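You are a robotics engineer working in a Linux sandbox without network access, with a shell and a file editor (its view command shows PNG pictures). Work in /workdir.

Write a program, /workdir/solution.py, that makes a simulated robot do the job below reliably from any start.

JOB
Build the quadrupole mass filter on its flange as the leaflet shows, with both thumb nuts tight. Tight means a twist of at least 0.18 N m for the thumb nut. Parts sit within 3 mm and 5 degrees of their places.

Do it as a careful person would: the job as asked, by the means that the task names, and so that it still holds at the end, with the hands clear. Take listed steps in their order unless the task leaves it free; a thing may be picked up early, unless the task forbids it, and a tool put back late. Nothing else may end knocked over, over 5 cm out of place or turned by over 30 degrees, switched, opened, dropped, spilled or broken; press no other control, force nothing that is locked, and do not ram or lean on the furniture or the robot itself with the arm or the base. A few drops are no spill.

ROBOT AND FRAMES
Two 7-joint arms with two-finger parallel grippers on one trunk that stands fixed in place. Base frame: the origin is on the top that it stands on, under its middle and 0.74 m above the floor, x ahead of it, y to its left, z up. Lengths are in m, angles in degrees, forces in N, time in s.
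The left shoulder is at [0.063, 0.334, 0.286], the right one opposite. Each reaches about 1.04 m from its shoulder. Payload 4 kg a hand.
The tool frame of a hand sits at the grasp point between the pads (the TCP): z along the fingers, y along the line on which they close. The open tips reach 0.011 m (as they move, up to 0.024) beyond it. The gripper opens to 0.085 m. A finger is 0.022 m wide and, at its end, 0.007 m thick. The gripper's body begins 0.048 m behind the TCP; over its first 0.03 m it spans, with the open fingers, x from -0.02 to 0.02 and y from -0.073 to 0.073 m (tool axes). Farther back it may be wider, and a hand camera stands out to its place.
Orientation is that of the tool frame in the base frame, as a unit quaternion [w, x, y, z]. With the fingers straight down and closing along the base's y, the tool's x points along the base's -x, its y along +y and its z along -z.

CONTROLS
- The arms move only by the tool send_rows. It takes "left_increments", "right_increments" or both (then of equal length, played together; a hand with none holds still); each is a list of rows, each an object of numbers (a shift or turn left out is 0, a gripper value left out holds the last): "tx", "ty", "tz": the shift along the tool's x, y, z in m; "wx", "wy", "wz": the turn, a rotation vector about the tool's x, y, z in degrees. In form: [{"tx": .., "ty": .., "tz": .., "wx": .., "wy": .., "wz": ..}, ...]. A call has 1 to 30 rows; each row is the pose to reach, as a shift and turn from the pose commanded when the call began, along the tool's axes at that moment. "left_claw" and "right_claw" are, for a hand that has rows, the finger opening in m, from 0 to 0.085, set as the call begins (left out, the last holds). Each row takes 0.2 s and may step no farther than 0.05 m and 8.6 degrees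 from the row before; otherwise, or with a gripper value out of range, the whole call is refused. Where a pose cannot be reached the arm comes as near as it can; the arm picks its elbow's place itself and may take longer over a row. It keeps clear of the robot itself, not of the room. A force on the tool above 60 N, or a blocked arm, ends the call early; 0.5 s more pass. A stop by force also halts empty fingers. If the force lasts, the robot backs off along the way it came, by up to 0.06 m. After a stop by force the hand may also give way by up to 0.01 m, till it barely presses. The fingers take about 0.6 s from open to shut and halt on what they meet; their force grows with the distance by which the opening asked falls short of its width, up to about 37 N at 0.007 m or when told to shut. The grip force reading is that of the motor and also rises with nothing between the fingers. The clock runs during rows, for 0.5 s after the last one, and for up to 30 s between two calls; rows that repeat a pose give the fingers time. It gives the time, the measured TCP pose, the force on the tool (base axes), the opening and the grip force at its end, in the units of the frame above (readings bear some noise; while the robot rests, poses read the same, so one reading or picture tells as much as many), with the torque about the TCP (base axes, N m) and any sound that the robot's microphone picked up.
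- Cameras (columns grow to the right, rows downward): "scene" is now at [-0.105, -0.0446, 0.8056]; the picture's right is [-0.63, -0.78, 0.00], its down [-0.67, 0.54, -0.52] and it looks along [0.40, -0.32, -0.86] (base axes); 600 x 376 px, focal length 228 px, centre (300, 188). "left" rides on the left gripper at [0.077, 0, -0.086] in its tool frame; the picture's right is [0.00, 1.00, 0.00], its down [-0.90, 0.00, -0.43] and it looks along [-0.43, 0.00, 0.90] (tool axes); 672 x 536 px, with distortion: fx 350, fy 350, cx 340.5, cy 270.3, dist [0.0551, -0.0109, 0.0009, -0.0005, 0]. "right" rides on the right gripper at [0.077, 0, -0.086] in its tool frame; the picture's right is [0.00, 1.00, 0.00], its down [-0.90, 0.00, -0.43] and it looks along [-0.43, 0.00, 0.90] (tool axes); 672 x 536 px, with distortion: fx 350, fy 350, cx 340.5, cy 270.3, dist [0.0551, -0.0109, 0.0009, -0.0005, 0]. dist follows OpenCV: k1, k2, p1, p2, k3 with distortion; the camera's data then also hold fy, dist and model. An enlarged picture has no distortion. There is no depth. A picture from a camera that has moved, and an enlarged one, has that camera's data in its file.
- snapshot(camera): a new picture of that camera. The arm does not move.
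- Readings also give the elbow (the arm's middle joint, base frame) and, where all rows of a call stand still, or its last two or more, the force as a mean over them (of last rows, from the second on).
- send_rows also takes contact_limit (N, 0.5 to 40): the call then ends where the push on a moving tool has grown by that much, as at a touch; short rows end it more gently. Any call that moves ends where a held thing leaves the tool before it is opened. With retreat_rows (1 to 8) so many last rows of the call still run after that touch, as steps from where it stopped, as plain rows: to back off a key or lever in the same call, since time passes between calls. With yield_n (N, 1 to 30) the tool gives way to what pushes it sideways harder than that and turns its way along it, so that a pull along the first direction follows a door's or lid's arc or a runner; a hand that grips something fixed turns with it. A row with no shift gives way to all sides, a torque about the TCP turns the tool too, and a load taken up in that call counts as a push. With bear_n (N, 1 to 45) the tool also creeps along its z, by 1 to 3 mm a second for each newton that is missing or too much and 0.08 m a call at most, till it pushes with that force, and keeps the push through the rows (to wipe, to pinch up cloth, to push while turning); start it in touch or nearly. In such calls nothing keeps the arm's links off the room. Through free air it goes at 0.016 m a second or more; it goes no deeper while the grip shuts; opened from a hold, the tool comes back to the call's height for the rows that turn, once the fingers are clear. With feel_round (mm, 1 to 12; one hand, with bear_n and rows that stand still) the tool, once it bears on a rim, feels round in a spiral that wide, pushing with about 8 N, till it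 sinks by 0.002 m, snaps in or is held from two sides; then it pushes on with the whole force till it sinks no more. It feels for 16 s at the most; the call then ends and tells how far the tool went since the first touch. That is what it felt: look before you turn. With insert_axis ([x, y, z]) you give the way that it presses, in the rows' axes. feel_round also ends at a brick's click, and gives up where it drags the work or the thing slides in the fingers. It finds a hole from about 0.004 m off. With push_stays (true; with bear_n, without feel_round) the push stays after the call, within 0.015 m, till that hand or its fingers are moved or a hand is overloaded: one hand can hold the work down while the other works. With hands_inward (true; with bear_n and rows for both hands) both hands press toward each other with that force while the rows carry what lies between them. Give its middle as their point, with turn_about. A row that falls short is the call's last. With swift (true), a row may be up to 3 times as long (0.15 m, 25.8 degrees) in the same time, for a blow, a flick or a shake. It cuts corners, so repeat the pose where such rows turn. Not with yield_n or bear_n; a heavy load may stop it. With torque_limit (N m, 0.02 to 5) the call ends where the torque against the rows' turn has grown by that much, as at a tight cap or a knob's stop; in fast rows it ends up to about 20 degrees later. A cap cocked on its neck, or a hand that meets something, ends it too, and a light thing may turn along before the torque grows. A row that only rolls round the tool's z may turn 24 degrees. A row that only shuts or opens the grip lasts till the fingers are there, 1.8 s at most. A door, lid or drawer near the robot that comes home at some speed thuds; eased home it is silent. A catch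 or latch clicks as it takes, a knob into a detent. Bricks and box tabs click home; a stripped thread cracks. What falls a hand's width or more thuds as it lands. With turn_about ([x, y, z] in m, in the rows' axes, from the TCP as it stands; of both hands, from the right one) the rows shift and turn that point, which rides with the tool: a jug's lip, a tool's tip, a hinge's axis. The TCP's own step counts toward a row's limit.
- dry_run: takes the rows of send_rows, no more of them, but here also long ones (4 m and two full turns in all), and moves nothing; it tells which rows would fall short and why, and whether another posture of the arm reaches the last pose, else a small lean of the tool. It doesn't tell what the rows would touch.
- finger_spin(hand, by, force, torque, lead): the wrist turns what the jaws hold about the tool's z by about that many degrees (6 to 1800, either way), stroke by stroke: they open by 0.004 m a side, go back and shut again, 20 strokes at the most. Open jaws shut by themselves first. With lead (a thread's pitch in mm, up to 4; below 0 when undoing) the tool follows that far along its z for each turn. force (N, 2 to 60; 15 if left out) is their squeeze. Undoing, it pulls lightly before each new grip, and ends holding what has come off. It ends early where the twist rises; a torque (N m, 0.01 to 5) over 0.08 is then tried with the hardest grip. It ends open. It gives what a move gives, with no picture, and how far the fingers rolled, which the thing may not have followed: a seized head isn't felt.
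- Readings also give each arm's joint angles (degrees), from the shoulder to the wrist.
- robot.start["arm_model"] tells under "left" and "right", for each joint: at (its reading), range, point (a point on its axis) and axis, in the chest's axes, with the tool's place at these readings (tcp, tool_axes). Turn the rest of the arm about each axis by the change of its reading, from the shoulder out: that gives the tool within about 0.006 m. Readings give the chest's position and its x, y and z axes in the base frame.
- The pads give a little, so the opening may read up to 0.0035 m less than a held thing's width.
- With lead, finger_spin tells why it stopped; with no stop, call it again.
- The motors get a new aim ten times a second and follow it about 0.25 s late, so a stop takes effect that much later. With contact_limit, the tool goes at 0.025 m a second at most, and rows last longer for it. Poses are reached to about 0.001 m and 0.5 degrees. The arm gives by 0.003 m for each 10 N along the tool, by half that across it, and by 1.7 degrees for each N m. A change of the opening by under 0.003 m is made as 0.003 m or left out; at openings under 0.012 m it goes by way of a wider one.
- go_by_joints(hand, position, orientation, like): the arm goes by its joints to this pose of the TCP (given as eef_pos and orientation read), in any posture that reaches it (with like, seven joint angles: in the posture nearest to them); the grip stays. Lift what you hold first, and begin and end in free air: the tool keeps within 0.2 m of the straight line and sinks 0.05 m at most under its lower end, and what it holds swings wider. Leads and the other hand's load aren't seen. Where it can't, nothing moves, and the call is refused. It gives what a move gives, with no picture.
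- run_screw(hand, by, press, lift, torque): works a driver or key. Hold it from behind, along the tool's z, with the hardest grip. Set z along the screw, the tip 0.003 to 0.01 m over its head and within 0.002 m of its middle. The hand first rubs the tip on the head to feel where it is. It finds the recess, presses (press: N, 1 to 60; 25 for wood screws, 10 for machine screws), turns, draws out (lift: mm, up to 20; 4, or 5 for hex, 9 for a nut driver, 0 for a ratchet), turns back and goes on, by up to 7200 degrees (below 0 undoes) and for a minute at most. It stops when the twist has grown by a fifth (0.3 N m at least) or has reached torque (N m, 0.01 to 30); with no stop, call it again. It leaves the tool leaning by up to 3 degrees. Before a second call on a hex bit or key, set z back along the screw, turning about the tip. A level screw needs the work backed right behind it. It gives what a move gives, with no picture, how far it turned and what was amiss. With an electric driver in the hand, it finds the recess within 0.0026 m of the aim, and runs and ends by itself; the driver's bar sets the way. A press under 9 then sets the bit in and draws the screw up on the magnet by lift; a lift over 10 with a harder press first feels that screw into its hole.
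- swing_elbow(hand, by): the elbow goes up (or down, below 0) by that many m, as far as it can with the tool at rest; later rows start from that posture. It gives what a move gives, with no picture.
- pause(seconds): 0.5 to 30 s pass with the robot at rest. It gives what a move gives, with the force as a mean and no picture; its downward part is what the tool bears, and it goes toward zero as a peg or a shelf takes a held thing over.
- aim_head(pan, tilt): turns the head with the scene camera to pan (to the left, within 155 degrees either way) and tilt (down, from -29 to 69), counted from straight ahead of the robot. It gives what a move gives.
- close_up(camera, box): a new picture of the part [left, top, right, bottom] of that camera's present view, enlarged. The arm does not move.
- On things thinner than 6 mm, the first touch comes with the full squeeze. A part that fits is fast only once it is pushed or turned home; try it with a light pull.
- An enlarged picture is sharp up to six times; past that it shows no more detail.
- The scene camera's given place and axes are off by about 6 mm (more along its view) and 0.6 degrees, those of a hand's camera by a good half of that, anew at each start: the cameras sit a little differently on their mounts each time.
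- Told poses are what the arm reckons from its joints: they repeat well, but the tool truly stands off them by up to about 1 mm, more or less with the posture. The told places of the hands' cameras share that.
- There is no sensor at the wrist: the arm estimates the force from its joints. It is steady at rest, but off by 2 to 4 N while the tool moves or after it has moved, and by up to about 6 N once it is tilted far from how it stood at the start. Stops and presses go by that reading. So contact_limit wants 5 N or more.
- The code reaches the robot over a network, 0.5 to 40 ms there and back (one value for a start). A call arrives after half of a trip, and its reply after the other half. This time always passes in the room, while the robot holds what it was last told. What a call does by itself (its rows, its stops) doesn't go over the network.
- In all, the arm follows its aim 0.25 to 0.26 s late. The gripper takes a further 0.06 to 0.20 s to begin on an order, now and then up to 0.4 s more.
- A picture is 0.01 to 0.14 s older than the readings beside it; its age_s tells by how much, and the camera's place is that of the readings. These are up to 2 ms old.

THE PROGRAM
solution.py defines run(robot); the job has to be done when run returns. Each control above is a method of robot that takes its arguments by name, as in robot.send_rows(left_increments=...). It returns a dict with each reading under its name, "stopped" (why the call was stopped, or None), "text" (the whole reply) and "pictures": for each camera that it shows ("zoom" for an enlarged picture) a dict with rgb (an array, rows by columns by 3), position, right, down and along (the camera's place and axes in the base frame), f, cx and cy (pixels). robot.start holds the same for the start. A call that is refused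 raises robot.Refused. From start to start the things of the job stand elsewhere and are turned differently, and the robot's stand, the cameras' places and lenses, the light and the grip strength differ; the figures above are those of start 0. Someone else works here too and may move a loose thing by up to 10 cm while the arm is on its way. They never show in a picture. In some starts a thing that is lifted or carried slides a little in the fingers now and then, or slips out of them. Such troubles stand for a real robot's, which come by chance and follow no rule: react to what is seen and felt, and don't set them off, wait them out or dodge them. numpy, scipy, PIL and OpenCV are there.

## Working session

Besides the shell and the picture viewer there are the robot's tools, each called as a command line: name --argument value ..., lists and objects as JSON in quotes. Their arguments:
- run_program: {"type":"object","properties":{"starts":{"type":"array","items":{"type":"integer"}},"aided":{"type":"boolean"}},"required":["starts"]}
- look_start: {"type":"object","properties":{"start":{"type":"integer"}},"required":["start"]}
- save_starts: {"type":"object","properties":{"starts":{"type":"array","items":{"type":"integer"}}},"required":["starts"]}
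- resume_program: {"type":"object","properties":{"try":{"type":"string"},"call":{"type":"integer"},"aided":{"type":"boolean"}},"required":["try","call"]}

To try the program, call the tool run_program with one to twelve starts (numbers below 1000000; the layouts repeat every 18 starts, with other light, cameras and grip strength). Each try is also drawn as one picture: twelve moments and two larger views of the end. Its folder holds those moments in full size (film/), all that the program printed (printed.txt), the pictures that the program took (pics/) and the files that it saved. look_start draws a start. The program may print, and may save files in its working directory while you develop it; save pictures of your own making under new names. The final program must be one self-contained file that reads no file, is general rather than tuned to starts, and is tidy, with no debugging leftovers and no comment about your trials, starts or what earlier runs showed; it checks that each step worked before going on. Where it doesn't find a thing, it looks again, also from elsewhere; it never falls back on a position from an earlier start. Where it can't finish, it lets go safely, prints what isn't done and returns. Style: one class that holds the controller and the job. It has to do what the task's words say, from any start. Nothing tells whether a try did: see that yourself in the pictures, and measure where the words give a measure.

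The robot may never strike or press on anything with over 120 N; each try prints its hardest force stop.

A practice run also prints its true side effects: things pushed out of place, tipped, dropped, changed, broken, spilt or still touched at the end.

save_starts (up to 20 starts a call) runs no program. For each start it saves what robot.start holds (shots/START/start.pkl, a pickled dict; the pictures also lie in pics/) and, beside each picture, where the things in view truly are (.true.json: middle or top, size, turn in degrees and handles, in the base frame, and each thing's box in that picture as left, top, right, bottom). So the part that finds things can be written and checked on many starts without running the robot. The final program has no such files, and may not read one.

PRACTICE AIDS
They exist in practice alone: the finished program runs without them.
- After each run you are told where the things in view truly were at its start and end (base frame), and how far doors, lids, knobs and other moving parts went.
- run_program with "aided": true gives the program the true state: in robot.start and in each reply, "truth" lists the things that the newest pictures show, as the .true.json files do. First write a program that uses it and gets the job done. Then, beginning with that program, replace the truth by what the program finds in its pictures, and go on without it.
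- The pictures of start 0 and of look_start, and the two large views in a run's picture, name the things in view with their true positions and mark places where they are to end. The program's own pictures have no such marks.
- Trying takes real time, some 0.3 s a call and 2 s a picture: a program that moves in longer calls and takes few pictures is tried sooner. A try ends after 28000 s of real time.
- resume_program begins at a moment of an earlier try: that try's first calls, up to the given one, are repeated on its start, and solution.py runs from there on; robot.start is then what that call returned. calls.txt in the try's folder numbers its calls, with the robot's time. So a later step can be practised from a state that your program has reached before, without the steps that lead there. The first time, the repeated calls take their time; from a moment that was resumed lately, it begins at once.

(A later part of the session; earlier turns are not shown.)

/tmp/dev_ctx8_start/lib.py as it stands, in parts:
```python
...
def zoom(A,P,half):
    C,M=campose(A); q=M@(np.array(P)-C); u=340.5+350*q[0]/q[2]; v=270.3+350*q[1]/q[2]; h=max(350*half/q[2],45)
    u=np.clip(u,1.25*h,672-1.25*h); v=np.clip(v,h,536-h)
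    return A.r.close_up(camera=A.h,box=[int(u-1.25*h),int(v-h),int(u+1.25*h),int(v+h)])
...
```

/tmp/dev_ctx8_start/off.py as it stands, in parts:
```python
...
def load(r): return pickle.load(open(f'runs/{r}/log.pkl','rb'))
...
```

```bash
cd /workdir; ls runs/062_start311; ls runs/062_start311/pics | wc -l; wc -l runs/062_start311/calls.txt; cat dev/build.sh; cat dev/v.py | head -40; ls dev
```

```text
calls.txt
film
film.png
pics
printed.txt
solution.py
500
1016 runs/062_start311/calls.txt
#!/bin/sh
cd /workdir
cat dev/p0_head.py dev/p0_init.py dev/p1_*.py dev/p2_*.py dev/p3_*.py dev/p4_*.py dev/p5_*.py > solution.py
[ "$1" = final ] || cat dev/tail.py >> solution.py
[ -n "$2" ] && cat "$2" >> solution.py
python3 -m py_compile solution.py && wc -l solution.py; rm -rf __pycache__
exec(open('/workdir/dev/off.py').read())
ims=[]
for a in sys.argv[3:]:
    r,ns=a.split(':'); P=pics(r)
    for n in ns.split(','):
        im=shown(P[int(n)],r.split('start')[1]+':'+n,sys.argv[1][0]!='-'); ims.append(im)
        print(r,n,' '.join('%.2f'%f[1] for f in P[int(n)]['fits'][-8:]))
sheet(ims,abs(int(sys.argv[1])),int(sys.argv[2]))
build.sh
cal1.py
chaos.py
dim.py
dump.sh
ed.py
geo1.py
he_left.npy
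he_right.npy
juggle.py
layouts.py
lib.py
lib2.py
margin.py
mont.py
mounts.pkl
o1.py
o2.py
o3.py
off.py
p0_head.py
p0_init.py
p1_vision.py
p2_motion.py
p3_look.py
p4_hand.py
p5_job.py
rect.py
see.py
story.py
t.py
tab.py
tail.py
twist.py
twist2.py
twist3.py
twist4.py
v.py
wiggle.py
x0.py
x1.py
```

```bash
cd /workdir; ls runs/062_start311/pics | head -5; ls runs/062_start311/film; grep -n -i "close_up" runs/062_start311/calls.txt | sed -n 1,3p; sed -n 380,470p runs/062_start311/calls.txt | cut -c1-150
```

```text
000_left.json
000_left.png
000_right.json
000_right.png
000_scene.json
00_0s.png
01_50s.png
02_106s.png
03_169s.png
04_264s.png
05_405s.png
06_564s.png
07_764s.png
08_954s.png
09_1198s.png
10_1483s.png
11_1782s.png
11:11 17.6 s close_up
12:12 17.7 s close_up
13:13 17.7 s close_up
380 560.3 s close_up
381 564.2 s dry_run
382 567.1 s send_rows
383 567.1 s close_up
384 569.6 s dry_run
385 572.3 s send_rows
386 572.3 s close_up
387 575.0 s dry_run
388 578.3 s send_rows
389 578.3 s close_up
390 580.6 s dry_run
391 583.4 s send_rows
392 583.4 s close_up
393 585.7 s dry_run
394 587.6 s send_rows
395 587.7 s close_up
396 593.7 s dry_run
397 596.8 s send_rows
398 596.8 s close_up
399 609.9 s send_rows
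400 614.2 s send_rows
401 614.3 s dry_run
402 614.3 s dry_run
403 614.4 s dry_run
404 616.5 s dry_run
405 616.5 s dry_run
406 616.6 s dry_run
407 617.5 s dry_run
408 617.5 s dry_run
409 617.6 s dry_run
410 617.7 s dry_run
411 617.8 s dry_run
412 617.8 s dry_run
413 618.0 s dry_run
414 618.0 s dry_run
415 618.1 s dry_run
416 618.9 s dry_run
417 619.0 s dry_run
418 619.0 s dry_run
419 619.1 s dry_run
420 619.1 s dry_run
421 619.1 s dry_run
422 619.6 s dry_run
423 619.7 s dry_run
424 619.7 s dry_run
425 620.0 s dry_run
426 620.1 s dry_run
427 620.1 s dry_run
428 621.2 s dry_run
429 624.5 s send_rows
430 627.3 s send_rows
431 629.4 s send_rows
432 630.3 s send_rows
433 631.5 s send_rows
434 631.5 s dry_run
435 634.6 s send_rows
436 634.7 s close_up
437 639.5 s dry_run
438 642.7 s send_rows
439 642.7 s close_up
440 643.7 s dry_run
441 648.2 s send_rows
442 648.2 s close_up
443 652.1 s dry_run
444 655.0 s send_rows
445 655.1 s close_up
446 678.8 s send_rows
447 678.9 s dry_run
448 683.3 s send_rows
449 683.4 s close_up
450 687.0 s send_rows
451 687.9 s send_rows
452 692.0 s send_rows
453 692.1 s dry_run
454 692.1 s dry_run
455 692.2 s dry_run
456 692.2 s dry_run
457 696.9 s send_rows
458 697.6 s send_rows
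459 697.7 s close_up
460 723.7 s send_rows
461 723.8 s dry_run
462 723.8 s dry_run
463 723.9 s dry_run
464 724.6 s send_rows
465 725.5 s send_rows
466 729.9 s send_rows
467 729.9 s dry_run
468 735.2 s send_rows
469 736.3 s send_rows
470 736.3 s close_up
```

```bash
cd /workdir; cat dev/tail.py; cat dev/off.py; cat dev/chaos.py | head -80
```

```text
# ---- DEV HOOKS ----
import time as _t, pickle as _p, traceback as _tb
np.set_printoptions(precision=1, suppress=True, linewidth=200)
_TQ = []; _LOG = open("dev.txt", "w"); _N = [0]; _PICS = []
_NAME = {'entrance lens':'entrance lens','white pole collar':'white collar','pink pole collar':'pink collar','exit lens':'exit lens','pole rod':'rod','long sleeve':'sleeve','short spacer':'spacer','thumb nut':'nut'}
def _d(T): return 'None' if T is None else '%s y%.1f t%.1f' % (T[:3, 3] * 1e3, azimuth(T[:3, 0]), angle(T[:3, 2], UP))
def _say(s, *a): print('%6.1f #%d' % (s.now['time'], _N[0]), *a, file=_LOG, flush=True)
def _err(s, kind, T):
    c = carry(T, UP * PARTS[kind].height / 2 + UP * .002 * (kind == 'exit lens')); tr = [t for t in getattr(s, 'truth', []) if _NAME.get(t['name']) == kind]
    if not tr: return ''
    t = min(tr, key=lambda t: norm(c - t['centre'])); return 'ERR %s tt%s' % ((c - t['centre']) * 1e3, t.get('tilt'))
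def _hook(name, after):
    f = getattr(Builder, name)
    def g(s, *a, **k):
        t = _t.process_time()
        try: r = f(s, *a, **k)
        except Exception as e:
            if not getattr(e, 'told', 0): _say(s, 'RAISE in', name, repr(e)); e.told = 1
            raise
        m = after(s, r, *a, **k)
        if m: _say(s, name, m, '(%.1fs)' % (_t.process_time() - t))
        return r
    setattr(Builder, name, g)
def _look(s, r, hand, *a, **k):
    r.number = len(_PICS); _PICS.append(dict(jpg=cv2.imencode('.jpg', np.ascontiguousarray(r.rgb[..., ::-1].clip(0, 255).round().astype('u1')), [1, 93])[1], pose=r.pose, f=r.f, centre=r.centre, margin=cv2.imencode('.png', (r.margin > 0).astype('u1'))[1], tool=s.tool(hand), hand=hand, fits=[], time=s.now['time'], call=_N[0], truth=getattr(s, 'truth', None),
        state=dict(leaflet=s.leaflet, flange=s.flange, boards=dict(s.boards), seated=len(s.seated), astray=dict(s.astray), held=s.held and SimpleNamespace(**vars(s.held)), loose=[SimpleNamespace(kind=o.kind, pose=o.pose, merit=o.merit, support=o.support, looks=[]) for o in s.loose], mounts=dict(s.mounts), lenses={h: dict(pose=l.pose, f=l.f, centre=l.centre) for h, l in s.lenses.items()})))
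    s.last = []
def _fit(s, r, pictures, edges, *a, **k):
  for picture in pictures:
    if hasattr(picture, 'number'): _PICS[picture.number]['fits'].append((s.project(picture, s.visible_edges(edges, r.pose, picture.pose[:3, 3])[0]).astype('f2'), r.support, r.pose)); s.last.append(r.support)
def _sup(s): return 'pic%d sup %s' % (len(_PICS) - 1, ' '.join('%.2f' % v for v in getattr(s, 'last', [])[-6:]))
_hook('look', _look); _hook('fit', _fit)
_hook('play', lambda s, r, h, poses, *a, **k: None if r else 'MISS %s %s off %s F %s J %s' % (h, (s.now['stopped'] or '')[:50], (s.tool(h)[:3, 3] - poses[-1][:3, 3]) * 1e3, s.now[h + '_ft_force'], s.now[h + '_joint angles']))
_hook('in_reach', lambda s, r, h, stops: None if r else 'NO %s %s' % (h, _d(stops[-1])))
_hook('solve_mount', lambda s, r, *a: None) if 0 else None
_hook('calibrate', lambda s, r, h: '%s %s mount %s %s flange %s' % (h, r, s.mounts[h][:3, 3] * 1e3, np.degrees(rotation_vector(s.mounts[h][:3, :3])), _d(s.flange)))
_hook('find_leaflet', lambda s, r: str([(l[:3] * 1e3, azimuth(l[3:6])) for l in s.leaflet]))
_hook('prepare', lambda s, r: str({k: [(v * 1e3).astype(int).tolist() for v in l] for k, l in s.leads.items()}))
_hook('survey', lambda s, r, place, *a: 'pic%d at %s boards %s: ' % (len(_PICS) - 1, place * 1e3, [k[0] for k in s.boards]) + '; '.join('%s %s t%.0f s%.2f' % (o.kind[:4], (middle_of(o.kind, o.pose) * 1e3).astype(int), angle(o.pose[:3, 2], UP), o.support) for o in s.loose if o.kind in (STEPS[len(s.seated)].kind, *s.astray)) + ' TRUE ' + ' '.join('%s t%s' % ((np.array(t['centre']) * 1e3).astype(int), t['tilt']) for t in getattr(s, 'truth', []) if _NAME.get(t['name']) == STEPS[len(s.seated)].kind))
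_hook('approach', lambda s, g, *a, **k: 'NO WAY' if g is None else ('' if g.direct else 'DETOUR ') + '%s %s %s lean %.0f hold %s open %.0f %s %s' % (g.hand, g.part.kind, _d(g.part.pose), angle(g.hold[:3, 2], -UP) * np.sign(-g.hold[0, 2] + 1e-9), carry(g.hold, UP * fingertip(PARTS[g.part.kind].width)) * 1e3, g.opening * 1e3, _sup(s), _err(s, g.part.kind, g.part.pose)))
_hook('examine', lambda s, r, q: 'pic%d %s -> ' % (len(_PICS) - 1, middle_of(q.kind, q.pose) * 1e3) + ''.join('%s az%.0f t%.1f s%.2f %s' % (middle_of(o.kind, o.pose) * 1e3, azimuth(o.pose[:3, 2]), angle(o.pose[:3, 2], UP), o.support, _err(s, o.kind, o.pose)) for o in s.loose[-1:] if o.looks and o.looks[1].number == len(_PICS) - 1))
_hook('push', lambda s, r, o: '%s -> %s' % (middle_of(o.kind, o.pose) * 1e3, s.astray[o.kind] * 1e3))
_hook('take', lambda s, r, g: 'w %.1f' % (s.now[g.hand + '_gripper_width'] * 1e3))
_hook('measure_flange', lambda s, r, h: '%s %s %s' % (r, _d(s.flange), _sup(s)))
_hook('check_grip', lambda s, r, h: '%s in flange %s %s' % (_sup(s), _d(inv(s.flange) @ s.tool(h) @ s.held.pose), _err(s, s.held.kind, s.tool(h) @ s.held.pose)))
_hook('enter', lambda s, r, st: 'spin %.0f release %.1f' % (azimuth(r[0][:3, 0]), r[1] * 1e3))
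_lg = Builder.let_go
def _let(s): _say(s, 'let_go at %.1f F %s' % (s.held_height() * 1e3, s.now[s.held.hand + '_ft_force'])); return _lg(s)
Builder.let_go = _let
_hook('inspect', lambda s, r, st: '%s %s %s %s' % (st.kind, _d(None if r is None else inv(s.flange) @ r), _sup(s), '' if r is None else _err(s, st.kind, r)))
for _n in ('install', 'free', 'run_down', 'tighten'): _hook(_n, lambda s, r, st, *a: 'DONE ' + st.kind)
_hook('set_down', lambda s, r: str({k: v * 1e3 for k, v in s.astray.items()}))
for _n in ('recover', 'carry_to_flange', 'locate', 'travel', 'park'): _hook(_n, lambda s, r, *a, **k: None)
def _wr(s, r, st, *a):
    m = '%s %s' % (r, ' '.join(_TQ)); _TQ.clear(); return m
_hook('wring', _wr)
class _Spy:
    def __init__(s, r): s.r = r; s.start = r.start; s.Refused = r.Refused
    def __getattr__(s, n):
        def g(**k):
            r = getattr(s.r, n)(**k); _N[0] += 1
            if 'truth' in r and n == 'close_up': s.b.truth = r['truth']
            if n == 'finger_spin': _say(s.b, 'spin', r['stopped'], r.get('fingers rolled'), r[k['hand'] + '_eef_pos'], r[k['hand'] + '_wrist_torque'])
            if r.get('sound') or 'thud' in r.get('text', '') or 'crack' in r.get('text', ''): _say(s.b, 'SOUND', [l for l in r['text'].split('\n') if 'thud' in l or 'sound' in l or 'crack' in l])
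            if len(s.b.seated) == 14 and n in ('send_rows', 'pause'): _TQ.extend('%.2f/%.1f/%.0f' % (r[h + '_wrist_torque'][2], r[h + '_gripper_width'] * 1e3, r[h + '_gripper_force']) for h in SHOULDER if r[h + '_gripper_width'] < .027)
            return r
        return g
def run(robot):
    spy = _Spy(robot); b = spy.b = Builder(spy)
    try: b.build()
    except Exception: _tb.print_exc(file=_LOG); print(_tb.format_exc()[-600:])
    finally: _p.dump(_PICS, open('pics.pkl', 'wb')); _say(b, 'END cpu %.0f' % _t.process_time()); _LOG.close()
_hook('feel_home', lambda s, r, h: '%s F %s | %s' % (s.now['stopped'], s.now[h + '_ft_force'], [l for l in s.now['text'].split('\n') if not l.startswith(('left_', 'right_', 'chest', 'time', 'head'))]))
import pickle,time,sys,os
os.chdir('/workdir')
import glob
src=''.join(open(f).read() for f in sorted(glob.glob('dev/p[0-9]_*.py')))
exec(compile(src,'src','exec'))
B=object.__new__(Builder); B.leaflet=NOTHING; B.dice=np.random.default_rng(0)
np.set_printoptions(precision=2,suppress=True,linewidth=200)
def load(r): return pickle.load(open(f'runs/{r}/log.pkl','rb'))
def draw(pic,items,scale=1):
    im=np.ascontiguousarray(cv2.resize(pic.rgb.clip(0,255).astype('u1'),None,fx=scale,fy=scale,interpolation=cv2.INTER_CUBIC)[...,::-1])
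    for e,T in items:
        P,_=B.visible_edges(e,T,pic.pose[:3,3])
        for u in (B.project(pic,P)+0.5)*scale-0.5: cv2.circle(im,tuple((u*16).astype(int).tolist()),16,(0,0,255),-1,cv2.LINE_AA,4)
    return im
def sheet(ims,cols,w,name='view/a.png'):
    h=int(w*max(i.shape[0]/i.shape[1] for i in ims)); out=np.zeros((h*((len(ims)+cols-1)//cols),w*cols,3),np.uint8)
    for k,i in enumerate(ims):
        j=cv2.resize(i,(w,int(i.shape[0]*w/i.shape[1])),interpolation=cv2.INTER_AREA); out[k//cols*h:k//cols*h+j.shape[0],k%cols*w:k%cols*w+w]=j
    cv2.imwrite(name,out)
def desc(T): return '%s yaw %.1f tilt %.1f'%(T[:3,3]*1e3,azimuth(T[:3,0]),angle(T[:3,2],UP))
FL=np.vstack([EDGES['flange'],EDGES['studs']])
def calib(log,hand,x,verbose=True):
    sight=[]; ims=[]
    for e in log:
        if e[0]!='F' or e[1]!=hand: continue
        pic=B.prepared(e[3]); c=B.search([pic],EDGES['flange'],np.eye(4),.016,np.array([x,-.19]),.1,.001,range(-22,23,3),1)
        f=B.fit(pic,FL,c[0],(1.5,1.5,4),(.7,.7,1.5)); f=B.fit(pic,FL,f.pose,(1.5,1.5,4),(.7,.7,1.5)); sight.append((pic.pose,inv(pic.pose)@f.pose)); ims.append(draw(pic,[(FL,f.pose)]))
        if verbose: print('%.2f'%f.support,end=' ')
    m,F,err=B.solve_mount(sight,frame((x,-.19,0)))
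    if verbose: print(hand,m[:3,3]*1e3,Rotation.from_matrix(m[:3,:3]).as_rotvec(degrees=True),desc(F),'err %.1f'%err)
    return m,F,ims
def profile(items,fn,vals,reach=0.00015):
    """support of an edge group fn(v) for each value v over (pic,pose) items"""
    out=[]
    for v in vals:
        e=fn(*v) if isinstance(v,tuple) else fn(v); sc=[]
        for pic,T in items:
            s=B.edge_offsets(pic,np.vstack([e,e]),T,reach)
            if s is not None: sc.append(np.mean(s.merit*np.exp(-.5*(s.offset/max(0.0001,.5*s.pixel))**2)))
        out.append(np.mean(sc) if sc else 0)
    return np.array(out)
def peaks(name,items,fn,*ranges,n=3):
    vals=list(product(*ranges)); sc=profile(items,fn,vals).reshape([len(r) for r in ranges])
    from scipy.ndimage import maximum_filter
    idx=np.argwhere(sc==maximum_filter(sc,3)); idx=sorted(map(tuple,idx),key=lambda i:-sc[i])[:n]
    print(name,[([round(float(r[j]),2) for r,j in zip(ranges,i)],round(float(sc[i]),2)) for i in idx])
A=np.arange
NAME={'entrance lens':'entrance lens','white pole collar':'white collar','pink pole collar':'pink collar','exit lens':'exit lens','pole rod':'rod','long sleeve':'sleeve','short spacer':'spacer','thumb nut':'nut'}
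HT={'entrance lens':3,'white collar':16,'pink collar':12,'exit lens':3,'rod':100,'sleeve':64,'spacer':15,'nut':15}
def truths(s):
    import json; d={}
    for f in glob.glob(f'shots/{s%18}/pics/*.true.json'):
        for t in json.load(open(f))['things']:
            if t['name'] in NAME: d[NAME[t['name']],tuple(t['centre'])]=t
    return d
def pics(r):
    r=glob.glob(f'runs/{r}*')[0]; return pickle.load(open(r+'/pics.pkl','rb'))
GAIN={}
def reload(p):
    rgb=cv2.imdecode(p['jpg'],1)[...,::-1].copy(); a=p['pose']
    B.mounts={p['hand']:np.eye(4)}; B.gains={p['hand']:GAIN.get(p['hand'],1.0)}
    pic=B.prepared(p['hand'],dict(rgb=rgb,right=a[:3,0],down=a[:3,1],along=a[:3,2],position=a[:3,3],f=p['f'],cx=p['centre'][0]+.5,cy=p['centre'][1]+.5))
    pic.margin=cv2.distanceTransform(cv2.imdecode(p['margin'],0),cv2.DIST_L2,3)
    st=p['state']; B.flange,B.boards,B.seated,B.astray,B.held,B.loose,B.mounts=st['flange'],dict(st['boards']),STEPS[:st['seated']],dict(st['astray']),st['held'],st['loose'],st['mounts']
    B.leaflet=st.get('leaflet',NOTHING); B.lenses={h:SimpleNamespace(**l) for h,l in st['lenses'].items()}
    return pic
def shown(p,n,dots=True):
    im=cv2.imdecode(p['jpg'],1); f=p['fits']
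    if dots:
        for k,(uv,s,_) in enumerate(f):
            if len(f)>4 and s<0.42: continue
            for u in uv.astype(float): cv2.circle(im,tuple((u*16).astype(int).tolist()),14,(0,0,255) if s>.5 else (0,200,0),-1,cv2.LINE_AA,4)
    cv2.putText(im,str(n),(5,25),0,.9,(255,0,255),2); return im


# ---- CHAOS: deliberate drops ----
import os as _os
_P = {'entrance lens': .4, 'white collar': .7, 'sleeve': .6, 'pink collar': .5, 'rod': .4, 'spacer': .7, 'exit lens': .7, 'nut': .8}
_R = np.random.default_rng(); _C = {'n': None, 'step': -1}
_take, _play, _insp, _ease = Builder.take, Builder.play, Builder.inspect, Builder.ease_past
def _take2(s, g):
    _take(s, g); _C['n'] = None
    if _C['step'] != len(s.seated):
        _C['step'] = len(s.seated)
        if _R.random() < _P[g.part.kind]: _C['n'] = int(_R.integers(8, 26))
def _play2(s, hand, poses, opening=None, **k):
    if not s.held or _C['n'] is None or hand != s.held.hand: return _play(s, hand, poses, opening, **k)
    if _C['n'] >= len(poses): _C['n'] -= len(poses); return _play(s, hand, poses, opening, **k)
    n, _C['n'] = _C['n'], None
    if n: _play(s, hand, poses[:n], opening, **k)
    _say(s, 'CHAOS drop', s.held.kind, _d(s.tool(hand) @ s.held.pose))
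    _play(s, hand, poses[n:n + 1], PARTS[s.held.kind].width + .006)
    return _play(s, hand, [s.aim[hand]] * 2, 0)
def _ease2(s, *a): _C['n'] = None; return _ease(s, *a)
def _insp2(s, st):
    r = _insp(s, st)
    if r is not None and st.kind == 'nut' and r[2, 3] < THREAD_START + .002: return s.flange @ frame(st.seat)
    return r
Builder.take, Builder.play, Builder.inspect, Builder.ease_past = _take2, _play2, _insp2, _ease2
Builder.tighten = lambda s, st: None
_loc = Builder.locate
def _loc2(s, kind, attempt):
    if attempt >= 7: raise SystemError('enough')
    return _loc(s, kind, attempt)
Builder.locate = _loc2
```

```bash
cd /workdir; ls runs/062_start311/pics/*zoom.png | sed 's/.*pics\///;s/_zoom.png//' | tr '\n' ' ' | cut -c1-1500; python3 - <<'E'
import glob,cv2,numpy as np
fs=sorted(glob.glob('runs/062_start311/pics/*zoom.png'),key=lambda f:int(f.split('/')[-1].split('_')[0]))
print(len(fs))
E
```

```text
013 014 015 016 017 018 022 023 027 030 034 041 042 046 050 053 057 060 064 074 077 080 084 092 093 096 1003 1006 1009 100 1012 1015 1019 1022 1029 1032 1039 1045 1048 1051 1054 1057 1060 1064 1067 1070 1073 1076 110 113 117 123 132 133 137 143 151 154 157 160 168 169 173 176 184 187 190 194 201 202 206 212 219 222 225 231 238 239 242 247 255 258 261 269 270 273 276 284 287 290 296 297 301 304 311 314 318 324 325 328 331 343 346 350 353 356 359 363 366 369 372 375 379 382 385 388 392 395 398 401 404 408 411 414 417 420 423 427 430 433 436 439 443 482 485 488 491 496 506 518 521 524 527 531 534 537 540 543 546 550 553 556 562 565 568 571 574 577 581 584 587 590 593 596 600 603 607 610 613 617 620 623 626 630 633 687 691 695 698 701 704 707 716 719 724 727 730 739 742 746 749 792 795 798 802 805 808 811 815 821 824 829 832 835 838 843 846 849 852 856 860 863 866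 870 873 876 879 882 885 888 891 894 898 905 908 911 917 920 923 927 930 933 936 939 942 947 950 953 956 959 962 966 969 972 975 
245
```

```bash
cd /workdir; python3 - <<'E'
import glob,cv2,numpy as np
ns=[328,331,343,346,350,353,356,359,363,366,369,372]
ims=[]
for n in ns:
    im=cv2.imread(f'runs/062_start311/pics/{n:03d}_zoom.png'); im=cv2.resize(im,(448,358)); cv2.putText(im,str(n),(5,25),0,.9,(255,0,255),2); ims.append(im)
cv2.imwrite('view/a.png',np.vstack([np.hstack(ims[i:i+4]) for i in range(0,12,4)]))
E
```

```text
(no output)
```

View /workdir/view/a.png

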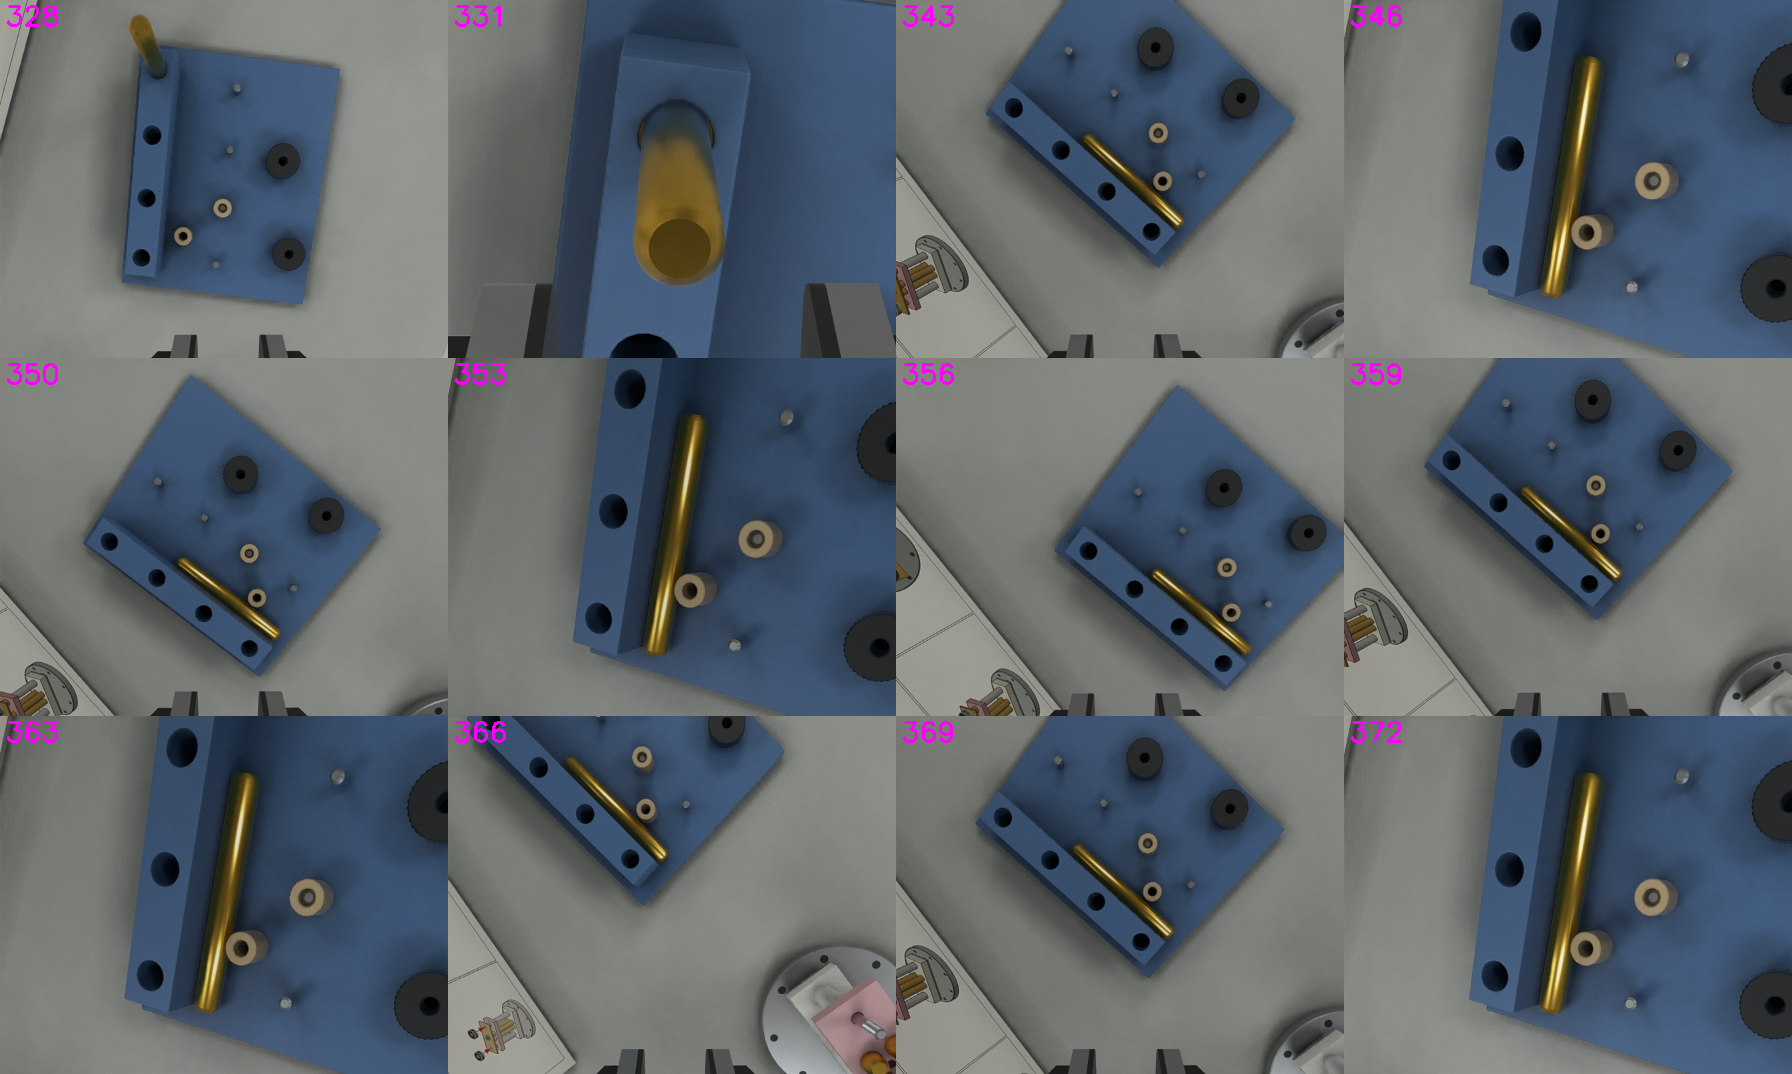

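```bash
cd /workdir; python3 - <<'E'
import glob,cv2,numpy as np
ns=[436,439,443,482,485,488,491,496,506,518,521,524,687,691,716,719,739,742,792,795,905,908,1003,1019]
ims=[]
for n in ns:
    im=cv2.imread(f'runs/062_start311/pics/{n:03d}_zoom.png'); im=cv2.resize(im,(300,240)); cv2.putText(im,str(n),(5,25),0,.8,(255,0,255),2); ims.append(im)
cv2.imwrite('view/a.png',np.vstack([np.hstack(ims[i:i+6]) for i in range(0,24,6)]))
E
```

```text
(no output)
```

View /workdir/view/a.png

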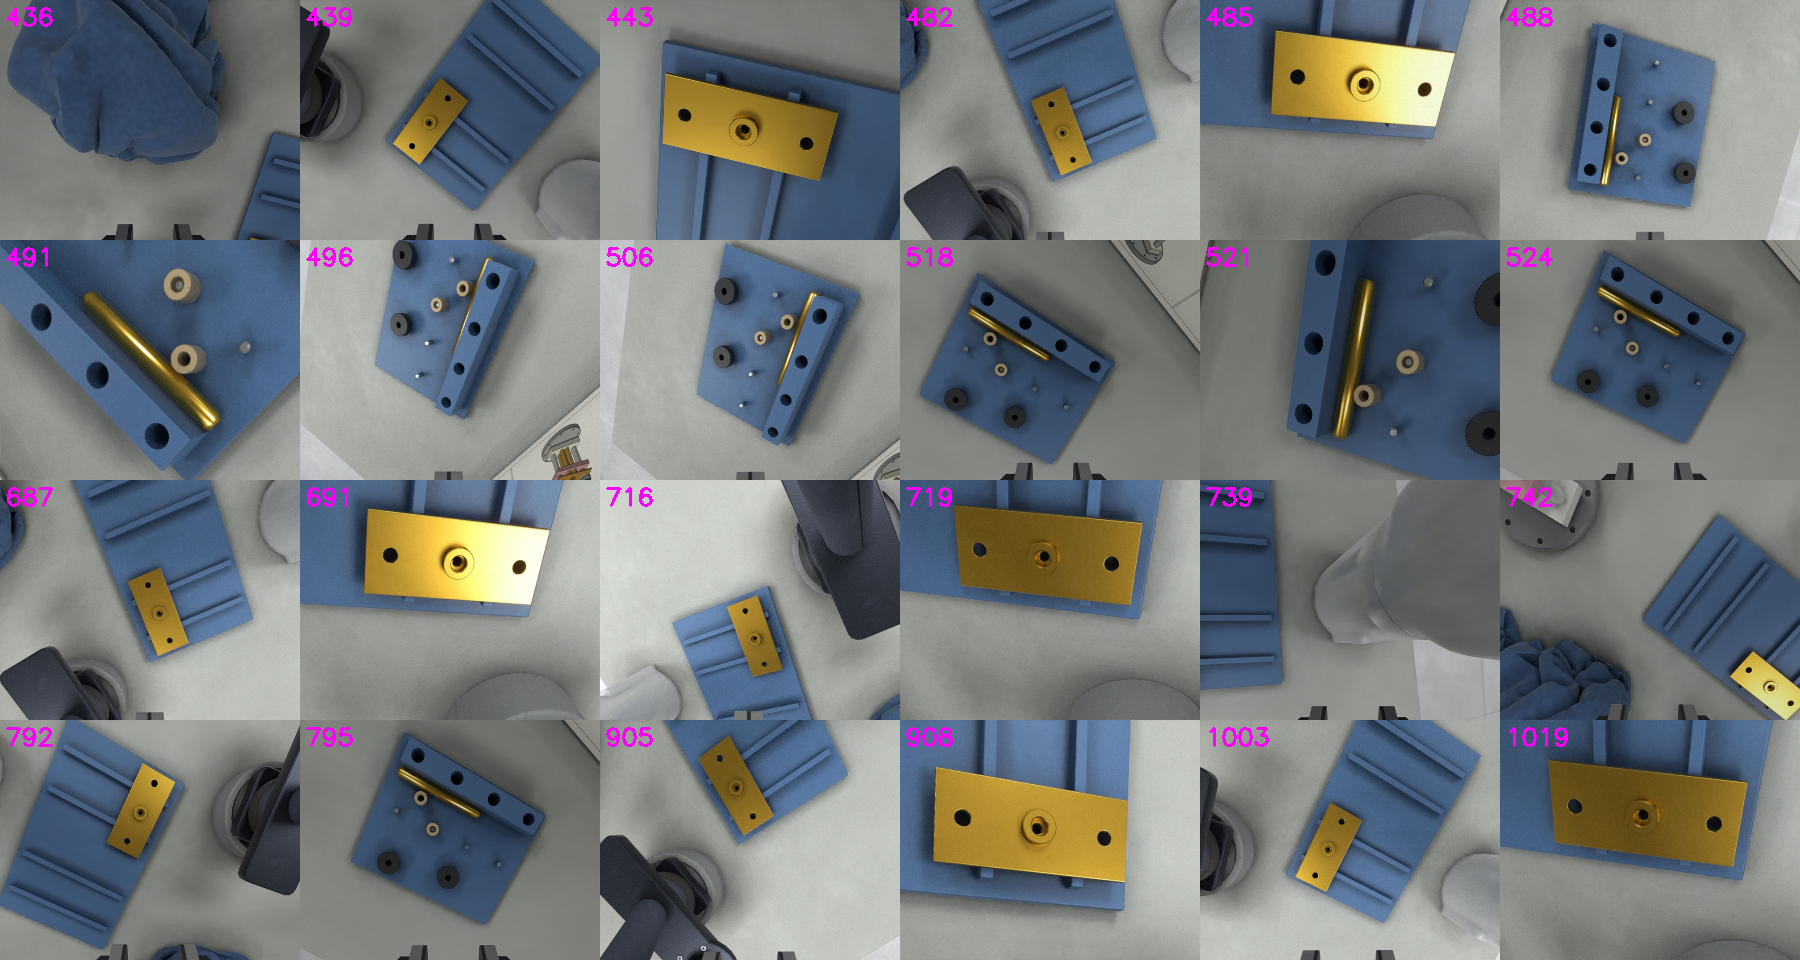

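```bash
cd /workdir; sed -n 328,346p runs/062_start311/calls.txt; cat dev/juggle.py; grep -l "arm_model" dev/*.py; python3 - <<'E'
import pickle,glob
s=pickle.load(open(glob.glob('shots/5/start.pkl')[0],'rb')); print(s.keys()); print({k:(type(v)) for k,v in s['arm_model']['left'].items()}); print(s['arm_model']['left']['axis'][6], s['arm_model']['left']['tool_axes'], s['arm_model']['right']['axis'][6], s['arm_model']['right']['tool_axes'])
E
```

```text
328 467.0 s send_rows
329 467.1 s close_up
330 470.4 s dry_run
331 473.6 s send_rows
332 473.6 s close_up
333 474.2 s dry_run
334 477.8 s send_rows
335 477.8 s close_up
336 480.6 s dry_run
337 482.7 s send_rows
338 482.7 s close_up
339 485.1 s dry_run
340 487.5 s send_rows
341 487.5 s close_up
342 493.6 s dry_run
343 495.2 s send_rows
344 495.2 s close_up
345 500.2 s dry_run
346 503.4 s send_rows


# ---- JUGGLE: only drops and recoveries of plates ----
_R = np.random.default_rng(); _C = {'n': None, 'dropped': False}
_take, _play, _enter = Builder.take, Builder.play, Builder.enter
def _take2(s, g):
    _take(s, g); _C['n'] = int(_R.integers(7, 20)) if g.direct else None
def _drop(s, hand, poses):
    _say(s, 'CHAOS drop', s.held.kind, _d(s.tool(hand) @ s.held.pose)); _C['n'] = None; _C['dropped'] = True
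    _play(s, hand, poses, PARTS[s.held.kind].width + .006)
    return _play(s, hand, [s.aim[hand]] * 2, 0)
def _play2(s, hand, poses, opening=None, **k):
    if not s.held or _C['n'] is None or hand != s.held.hand: return _play(s, hand, poses, opening, **k)
    if _C['n'] >= len(poses): _C['n'] -= len(poses); return _play(s, hand, poses, opening, **k)
    n, _C['n'] = _C['n'], None
    if n: _play(s, hand, poses[:n], opening, **k)
    return _drop(s, hand, poses[n:n + 1])
def _enter2(s, st): _drop(s, s.held.hand, [s.aim[s.held.hand]])
Builder.take, Builder.play, Builder.enter = _take2, _play2, _enter2
def _build(s):
    s.prepare(); s.locate('rod', 0); good = bad = 0
    for k in _R.permutation([0, 0, 11, 11, 1, 4])[:6]:
        step = STEPS[k]
        for rep in range(2):
            _C['dropped'] = False
            for attempt in range(8):
                try: s.fetch(step, s.locate(step.kind, attempt))
                except s.setbacks: s.recover()
                if _C['dropped']: break
            _say(s, 'JUGGLE', step.kind, 'OK' if _C['dropped'] else 'FAIL', 'attempts', attempt + 1)
            good += _C['dropped']; bad += not _C['dropped']
            if not _C['dropped']: break
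        if bad > 1: break
    print('juggle', good, bad)
Builder.build = _build
dev/p2_motion.py
dev/t.py
dev/twist.py
dev/twist2.py
dev/twist3.py
dev/twist4.py
dev/x0.py
dev/x1.py
dict_keys(['stopped', 'text', 'time', 'left_eef_pos', 'left_orientation', 'left_ft_force', 'left_wrist_torque', 'left_gripper_width', 'left_gripper_force', 'left_joint angles', 'left_elbow', 'right_eef_pos', 'right_orientation', 'right_ft_force', 'right_wrist_torque', 'right_gripper_width', 'right_gripper_force', 'right_joint angles', 'right_elbow', 'chest position', 'chest axes', 'head pan, tilt', 'pictures', 'arm_model'])
{'at': <class 'list'>, 'range': <class 'list'>, 'point': <class 'list'>, 'axis': <class 'list'>, 'slides': <class 'list'>, 'tcp': <class 'list'>, 'tool_axes': <class 'list'>}
[0.0, -0.0003, -1.0] [[-1.0, -0.0004, 0.0], [-0.0004, 1.0, -0.0003], [0.0, -0.0003, -1.0]] [0.0005, -0.0001, 1.0] [[-1.0, -0.0011, 0.0005], [-0.0011, 1.0, 0.0001], [-0.0005, 0.0001, -1.0]]
```

```bash
cd /workdir; cat dev/p1_vision.py
```

```text
    # ---- Finding things in pictures ----

    @staticmethod
    def project(picture, points):
        local = (points - picture.pose[:3, 3]) @ picture.pose[:3, :3]
        return local[..., :2] / np.maximum(local[..., 2:], 0.01) * picture.f + picture.centre

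    @staticmethod
    def margins(picture, at):
        """How far these pixels lie within the part of a picture that can be used."""
        column, row = np.moveaxis(np.clip(at + 0.5, 0, np.array(picture.margin.shape[::-1]) - 1).astype(int), -1, 0)
        return picture.margin[row, column]

    @staticmethod
    def visible_edges(edges, pose, eye):
        """The points and directions of those edges of a thing that face the eye."""
        points, along, face_a, face_b = edges[:, 0:3] * MM, edges[:, 3:6], edges[:, 6:9], edges[:, 9:12]
        radius = edges[:, 12:] * MM
        sight = carry(inv(pose), eye) - points
        front_a, front_b = np.sum(face_a * sight, 1) >= 0, np.sum(face_b * sight, 1) > 0
        side = unit(np.cross(along, sight))
        side[np.sum(side * (face_a + face_b), 1) < 0] *= -1
        shown = np.where(radius[:, 0] == 0, front_a | front_b, front_a ^ front_b)
        return carry(pose, (points + radius * side)[shown]), along[shown] @ pose[:3, :3].T

    @staticmethod
    def in_sight(points, eye, solids):
        """Which points no solid hides from the eye."""
        axes, sizes = solids[:, 3:12].reshape(-1, 3, 3), box_sizes(solids)[:, None] - 0.3 * MM
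        begin = (points - solids[:, None, :3]) @ axes.transpose(0, 2, 1)
        way = (eye - points) @ axes.transpose(0, 2, 1) + 1e-12
        enter, leave = np.sort([(-sizes - begin) / way, (sizes - begin) / way], axis=0)
        return ~np.any(np.maximum(enter.max(2), 0.003) < np.minimum(leave.min(2), 1), axis=0)

    def uncovered(self, edges, pose, picture, solids):
        return edges[self.in_sight(carry(pose, edges[:, :3] * MM), picture.pose[:3, 3], solids)]

    @staticmethod
    def edge_field(image):
        """For each pixel the edge's direction, at its double angle, with a length of up to 1 for its strength."""
        smooth = cv2.GaussianBlur(image, (0, 0), 1.0)
        gx, gy = cv2.Sobel(smooth, -1, 1, 0, scale=1 / 8), cv2.Sobel(smooth, -1, 0, 1, scale=1 / 8)
        field = np.dstack([np.mean(gx * gx - gy * gy, 2), np.mean(2 * gx * gy, 2)])
        strength = norm(field, axis=2, keepdims=True)
        return field / (strength + 0.02 * np.sqrt(strength) + 1e-5)

    @staticmethod
    def double_angle(directions):
        x, y = np.moveaxis(unit(directions), -1, 0)
        return np.stack([y * y - x * x, -2 * x * y], axis=-1)

    def top_view(self, pictures, middle, reach, pixel):
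        """The edge field of the level plane through a point, as seen from straight above."""
        steps = np.arange(-int(reach / pixel), int(reach / pixel) + 1) * pixel
        places = np.dstack(np.meshgrid(steps, steps, 0.0)) + middle
        field, weight = np.zeros(places.shape[:2] + (2,), np.float32), np.zeros(places.shape[:2])
        for picture in pictures:
            at = self.project(picture, places).astype(np.float32)
            blur = 0.4 * pixel * picture.f / norm(picture.pose[:3, 3] - middle)
            flat = cv2.remap(cv2.GaussianBlur(picture.log, (0, 0), blur), at, None, cv2.INTER_LINEAR,
                             borderMode=cv2.BORDER_REPLICATE)
            margin = self.margins(picture, at)
            better = margin > np.maximum(weight, 3)
            field[better], weight[better] = self.edge_field(flat)[better], margin[better]
        return field, places

    def search(self, pictures, edges, rest, middle, reach, most, level, pixel, yaws, band=4.5 * MM):
        """The likeliest poses of a thing that rests as given, by those of its edges that lie near a level."""
        field, places = self.top_view(pictures, np.r_[middle[:2], level], reach, pixel)
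        best, best_yaw = np.zeros(field.shape[:2]), np.zeros(field.shape[:2])
        for yaw in yaws:
            points, along = self.visible_edges(edges, frame(axes=turn("z", yaw)) @ rest, 10 * UP)
            near = np.abs(points[:, 2] - level) < band
            cells = np.round(points[near, :2] / pixel).astype(int)
            half = np.abs(cells).max()
            kernel = np.zeros((2 * half + 1, 2 * half + 1, 2), np.float32)
            np.add.at(kernel, (cells[:, 1] + half, cells[:, 0] + half), self.double_angle(along[near, :2]) / near.sum())
            score = sum(cv2.filter2D(field[..., i], -1, kernel[..., i], borderType=cv2.BORDER_CONSTANT) for i in (0, 1))
            best_yaw[score > best] = yaw
            best = np.maximum(best, score)
        peaks = np.argwhere((best == cv2.dilate(best, np.ones((7, 7)))) & (best > 0.15))
        peaks = sorted(map(tuple, peaks), key=lambda p: -best[p])[:most]
        return [frame(places[p] * (1, 1, 0), turn("z", best_yaw[p])) @ rest for p in peaks]

    @staticmethod
    def nudged(pose, pivot, by):
        """The pose after a shift and a turn about the pivot."""
        turned = rotation(by[3:])
        return frame(pivot + by[:3] + turned @ (pose[:3, 3] - pivot), turned @ pose[:3, :3])

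    def agreement(self, picture, points, wanted, shrink=1):
        """How well the edges of a picture, shrunk by a factor, run as wanted at each set of points."""
        if shrink not in picture.fields:
            small = cv2.resize(picture.log, None, fx=1 / shrink, fy=1 / shrink, interpolation=cv2.INTER_AREA)
            picture.fields[shrink] = np.pad(self.edge_field(small), ((1, 1), (1, 1), (0, 0)))
        field, at = picture.fields[shrink], ((self.project(picture, points) + 0.5) / shrink + 1).astype(int)
        found = field[at[..., 1].clip(0, field.shape[0] - 1), at[..., 0].clip(0, field.shape[1] - 1)]
        return np.sum(found * wanted, 2).mean(1)

    def rough_fits(self, views, pose, pivot, spread):
        """A few nudges within the spread that lay the model roughly on the edges of each view."""
        probes = []
        for picture, edges in views:
            points, along = self.visible_edges(edges, pose, picture.pose[:3, 3])
            if len(points) < 12:
                return []
            points, along = points[::len(points) // 120 + 1], along[::len(points) // 120 + 1]
            wanted = self.double_angle(self.project(picture, points + along * MM) - self.project(picture, points))
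            probes.append((picture, points - pivot, wanted, norm(pivot - picture.pose[:3, 3]) / picture.f))
        nudges, width = np.zeros((1, 6)), 1.0
        for grain, keep in 2 * [(1.0 * MM, 24)] + 2 * [(0.6 * MM, 12)] + 2 * [(0.35 * MM, 4)]:
            fresh = nudges[self.dice.integers(len(nudges), size=900)] + width * self.dice.normal(size=(900, 6))
            nudges = np.vstack([nudges, fresh])
            moves = nudges @ spread.T
            turns, places = rotation(-moves[:, 3:]), pivot + moves[:, None, :3]
            scores = [self.agreement(picture, arms @ turns + places, wanted, int(max(1, round(grain / pixel))))
                      for picture, arms, wanted, pixel in probes]
            nudges = nudges[np.argsort(0.004 * np.sum(nudges ** 2, 1) - np.mean(scores, 0))[:keep]]
            width *= 0.6
        return nudges

    def edge_offsets(self, picture, edges, pose, reach):
        """For the model's points in view: how far off the nearest clear edge lies, and in which direction."""
        points, along = self.visible_edges(edges, pose, picture.pose[:3, 3])
        at = self.project(picture, points)
        inside = self.margins(picture, at) > 3
        if inside.sum() < 12:
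            return None
        points, along, at = points[inside], along[inside], at[inside]
        tangent = unit(self.project(picture, points + along * MM) - at)
        normal = tangent[:, ::-1] * (1, -1)
        pixel = ((points - picture.pose[:3, 3]) @ picture.pose[:3, 2]) / picture.f
        span = max(reach / pixel.mean(), 1.2)
        steps = np.arange(-int(4 * span) - 1, int(4 * span) + 2) / 2
        probes = (at[:, None] + normal[:, None] * steps[:, None]).astype(np.float32)
        gx, gy = (cv2.remap(g, probes, None, cv2.INTER_LINEAR) for g in picture.gradient)
        across, aslant = (norm(gx * d[:, None, :1] + gy * d[:, None, 1:], axis=2) for d in (normal, tangent))
        before, here, after = across[:, :-2], across[:, 1:-1], across[:, 2:]
        peak = (here >= before) & (here > after) & (here > 2 * aslant[:, 1:-1]) & (here > picture.grain)
        merit = peak * here / (here + 3 * picture.grain) * np.exp(-0.5 * (steps[1:-1] / span) ** 2)
        pick = np.arange(len(at)), merit.argmax(1)
        bend = np.maximum(2 * here[pick] - before[pick] - after[pick], 1e-9)
        offset = (steps[1:-1][pick[1]] + 0.25 * (after[pick] - before[pick]) / bend) * pixel
        sideways = np.cross(along, unit(points - picture.pose[:3, 3]))
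        sideways *= np.sign(np.sum((sideways @ picture.pose[:3, :2]) * normal, 1))[:, None]
        scale = max(reach / 2, 0.6 * pixel.mean())
        met = (merit[pick] > 0) * np.exp(-0.5 * (offset / (1.5 * scale)) ** 2)
        return SimpleNamespace(points=points, sideways=unit(sideways), offset=offset,
                               weight=(merit[pick] > 0) / (scale ** 2 + offset ** 2) / 9,
                               support=met.mean() * min(1.0, inside.mean() / 0.7), clarity=np.mean(met * merit[pick]),
                               evidence=(met - 0.35) @ norm(sideways, axis=1))

    def fit(self, pictures, edges, pose, shift, twist, axes=(np.eye(3), np.eye(3)), pivot=None, screens=NOTHING):
        """Fits a model to pictures, near a pose that may be off by so many mm and degrees along the given axes.

        Gives the pose; as support, the least share of the model's edges that a picture shows there; and as evidence,
        how far those that show outweigh those that do not. Edges behind the screens are left out. Each further
        camera may stand a little off its told place.
        """
        views = [(picture, self.uncovered(edges, pose, picture, screens)) for picture in pictures]
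        best = SimpleNamespace(pose=pose, support=0.0, merit=-1.0, evidence=0.0)
        if min(len(shown) for _, shown in views) < 20:
            return best
        pivot = carry(pose, views[0][1][:, :3].mean(0) * MM) if pivot is None else pivot
        spread = block_diag(*axes) * np.r_[np.multiply(shift, MM), np.radians(twist)]
        spreads = [np.hstack([spread, np.kron(which[1:], 0.6 * MM * np.eye(6, 3))]) for which in np.eye(len(views))]
        for nudge in self.rough_fits(views, pose, pivot, spread):
            nudge = np.r_[nudge, np.zeros(3 * len(views) - 3)]
            for reach in np.array([0.9, 0.6, 0.45, 0.3, 0.2, 0.2, 0.2]) * MM:
                seen = [self.edge_offsets(*view, self.nudged(pose, pivot, own @ nudge), reach)
                        for view, own in zip(views, spreads)]
                if not all(seen):
                    break
                stiffness, pull = np.eye(len(nudge)), -nudge
                for one, own in zip(seen, spreads):
                    arms = one.points - pivot - own[:3] @ nudge
                    slope = np.hstack([one.sideways, np.cross(arms, one.sideways)]) @ own
                    stiffness += slope.T * one.weight @ slope
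                    pull += slope.T * one.weight @ one.offset
                nudge = nudge + np.linalg.solve(stiffness, pull)
            else:
                merit = np.mean([one.support + 0.3 * one.clarity for one in seen]) - 0.004 * nudge @ nudge
                if merit > best.merit:
                    best = SimpleNamespace(pose=self.nudged(pose, pivot, spreads[0] @ nudge), merit=merit,
                                           support=min(one.support for one in seen),
                                           evidence=sum(one.evidence for one in seen))
        return best

    @staticmethod
    def with_edges(picture, log):
        """The picture with the edges of an image of its log brightness."""
        smooth = cv2.GaussianBlur(log, (0, 0), 1.0)
        gradient = [cv2.Sobel(smooth, -1, *order, scale=1 / 8) for order in ((1, 0), (0, 1))]
        grain = max(0.004, 2.5 * float(np.median(norm(gradient[0], axis=2))))
        return SimpleNamespace(**{**vars(picture), "log": log, "gradient": gradient, "grain": grain, "fields": {}})

    def prepared(self, camera, shot, hidden=()):
        """A picture with what the fits need; hidden lists the solids that block its view.

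        That of a dim camera is smoothed and brightened, its shadows most.
        """
        axes = Rotation.from_matrix(np.column_stack([shot["right"], shot["down"], shot["along"]])).as_matrix()
        gain = self.gains[camera]
        rgb = cv2.GaussianBlur(np.asarray(shot["rgb"], np.float32), (0, 0), gain / 4)
        rgb = WHITE * (gain * rgb / WHITE) ** gain ** -0.38
        picture = SimpleNamespace(rgb=rgb, f=shot["f"], centre=np.array([shot["cx"], shot["cy"]]) - 0.5,
                                  pose=frame(shot["position"], axes) @ self.mounts[camera],
                                  white=np.percentile(rgb, 70))
        clear = np.pad(np.ones(np.subtract(rgb.shape[:2], 2), np.uint8), 1)
        for one in hidden:
            cv2.fillConvexPoly(clear, cv2.convexHull(self.project(picture, corners(one)).astype(np.int32)), 0)
        picture.margin = cv2.distanceTransform(clear, cv2.DIST_L2, 3)
        return self.with_edges(picture, np.log(rgb + 30))

    def golden(self, picture):
        """The picture with only the outlines of what is golden, without gleams and shadows."""
        gold = cv2.GaussianBlur(picture.log[..., 0] - picture.log[..., 2], (0, 0), 0.7)
        gold = np.clip(gold - np.percentile(gold, 60), 0.1, 0.5)
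        gleam = int(4 * MM * picture.f / picture.pose[2, 3]) | 1
        gold = cv2.morphologyEx(gold, cv2.MORPH_CLOSE, np.ones((gleam, gleam)))
        return self.with_edges(picture, np.dstack([gold] * 3))

    @staticmethod
    def solve_mount(sightings, flange):
        """The camera's true place on its mount, and the flange's pose, from several views of the flange."""
        def poses(x):
            return frame(x[:3], rotation(x[3:6])), frame(flange[:3, 3] + x[6:9], rotation(x[9:]) @ flange[:3, :3])

        def misfit(x):
            mount, pose = poses(x)
            errors = [inv(pose) @ camera @ mount @ seen for camera, seen in sightings]
            rows = [np.r_[e[:3, 3] / (0.3 * MM), rotation_vector(e[:3, :3]) / 0.0007] for e in errors]
            return np.concatenate(rows + [x[:3] / (5 * MM), x[3:6] / 0.01, [pose[2, 3] / MM], x[9:11] / 0.002])

        solved = least_squares(misfit, np.zeros(12), x_scale=MM, loss="soft_l1", f_scale=2)
        return *poses(solved.x), np.abs(solved.fun[:6 * len(sightings)]).max()
```

```bash
cd /workdir; sed -n 296,328p runs/062_start311/calls.txt | tr '\n' ';'; cat runs/062_start311/pics/343_zoom.json | tr -d '\n ' | cut -c1-600
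```

```text
296 404.2 s send_rows;297 405.3 s send_rows;298 407.5 s send_rows;299 407.8 s dry_run;300 408.9 s send_rows;301 410.1 s send_rows;302 411.2 s send_rows;303 411.3 s dry_run;304 414.2 s send_rows;305 414.2 s close_up;306 419.8 s dry_run;307 422.9 s send_rows;308 423.0 s close_up;309 424.0 s dry_run;310 427.1 s send_rows;311 427.2 s close_up;312 433.4 s dry_run;313 436.5 s send_rows;314 436.5 s close_up;315 437.5 s dry_run;316 440.7 s send_rows;317 440.7 s close_up;318 446.9 s dry_run;319 448.8 s send_rows;320 448.8 s close_up;321 454.1 s dry_run;322 457.3 s send_rows;323 457.3 s close_up;324 458.2 s dry_run;325 461.1 s send_rows;326 461.2 s close_up;327 465.9 s dry_run;328 467.0 s send_rows;{"position":[0.5941,-0.1583,0.3584],"right":[-0.6639,-0.7438,-0.0779],"down":[-0.7388,0.6361,0.2227],"along":[-0.1161,0.2054,-0.9718],"f":652.1,"cx":332.9,"cy":450.8,"age_s":0.03}
```

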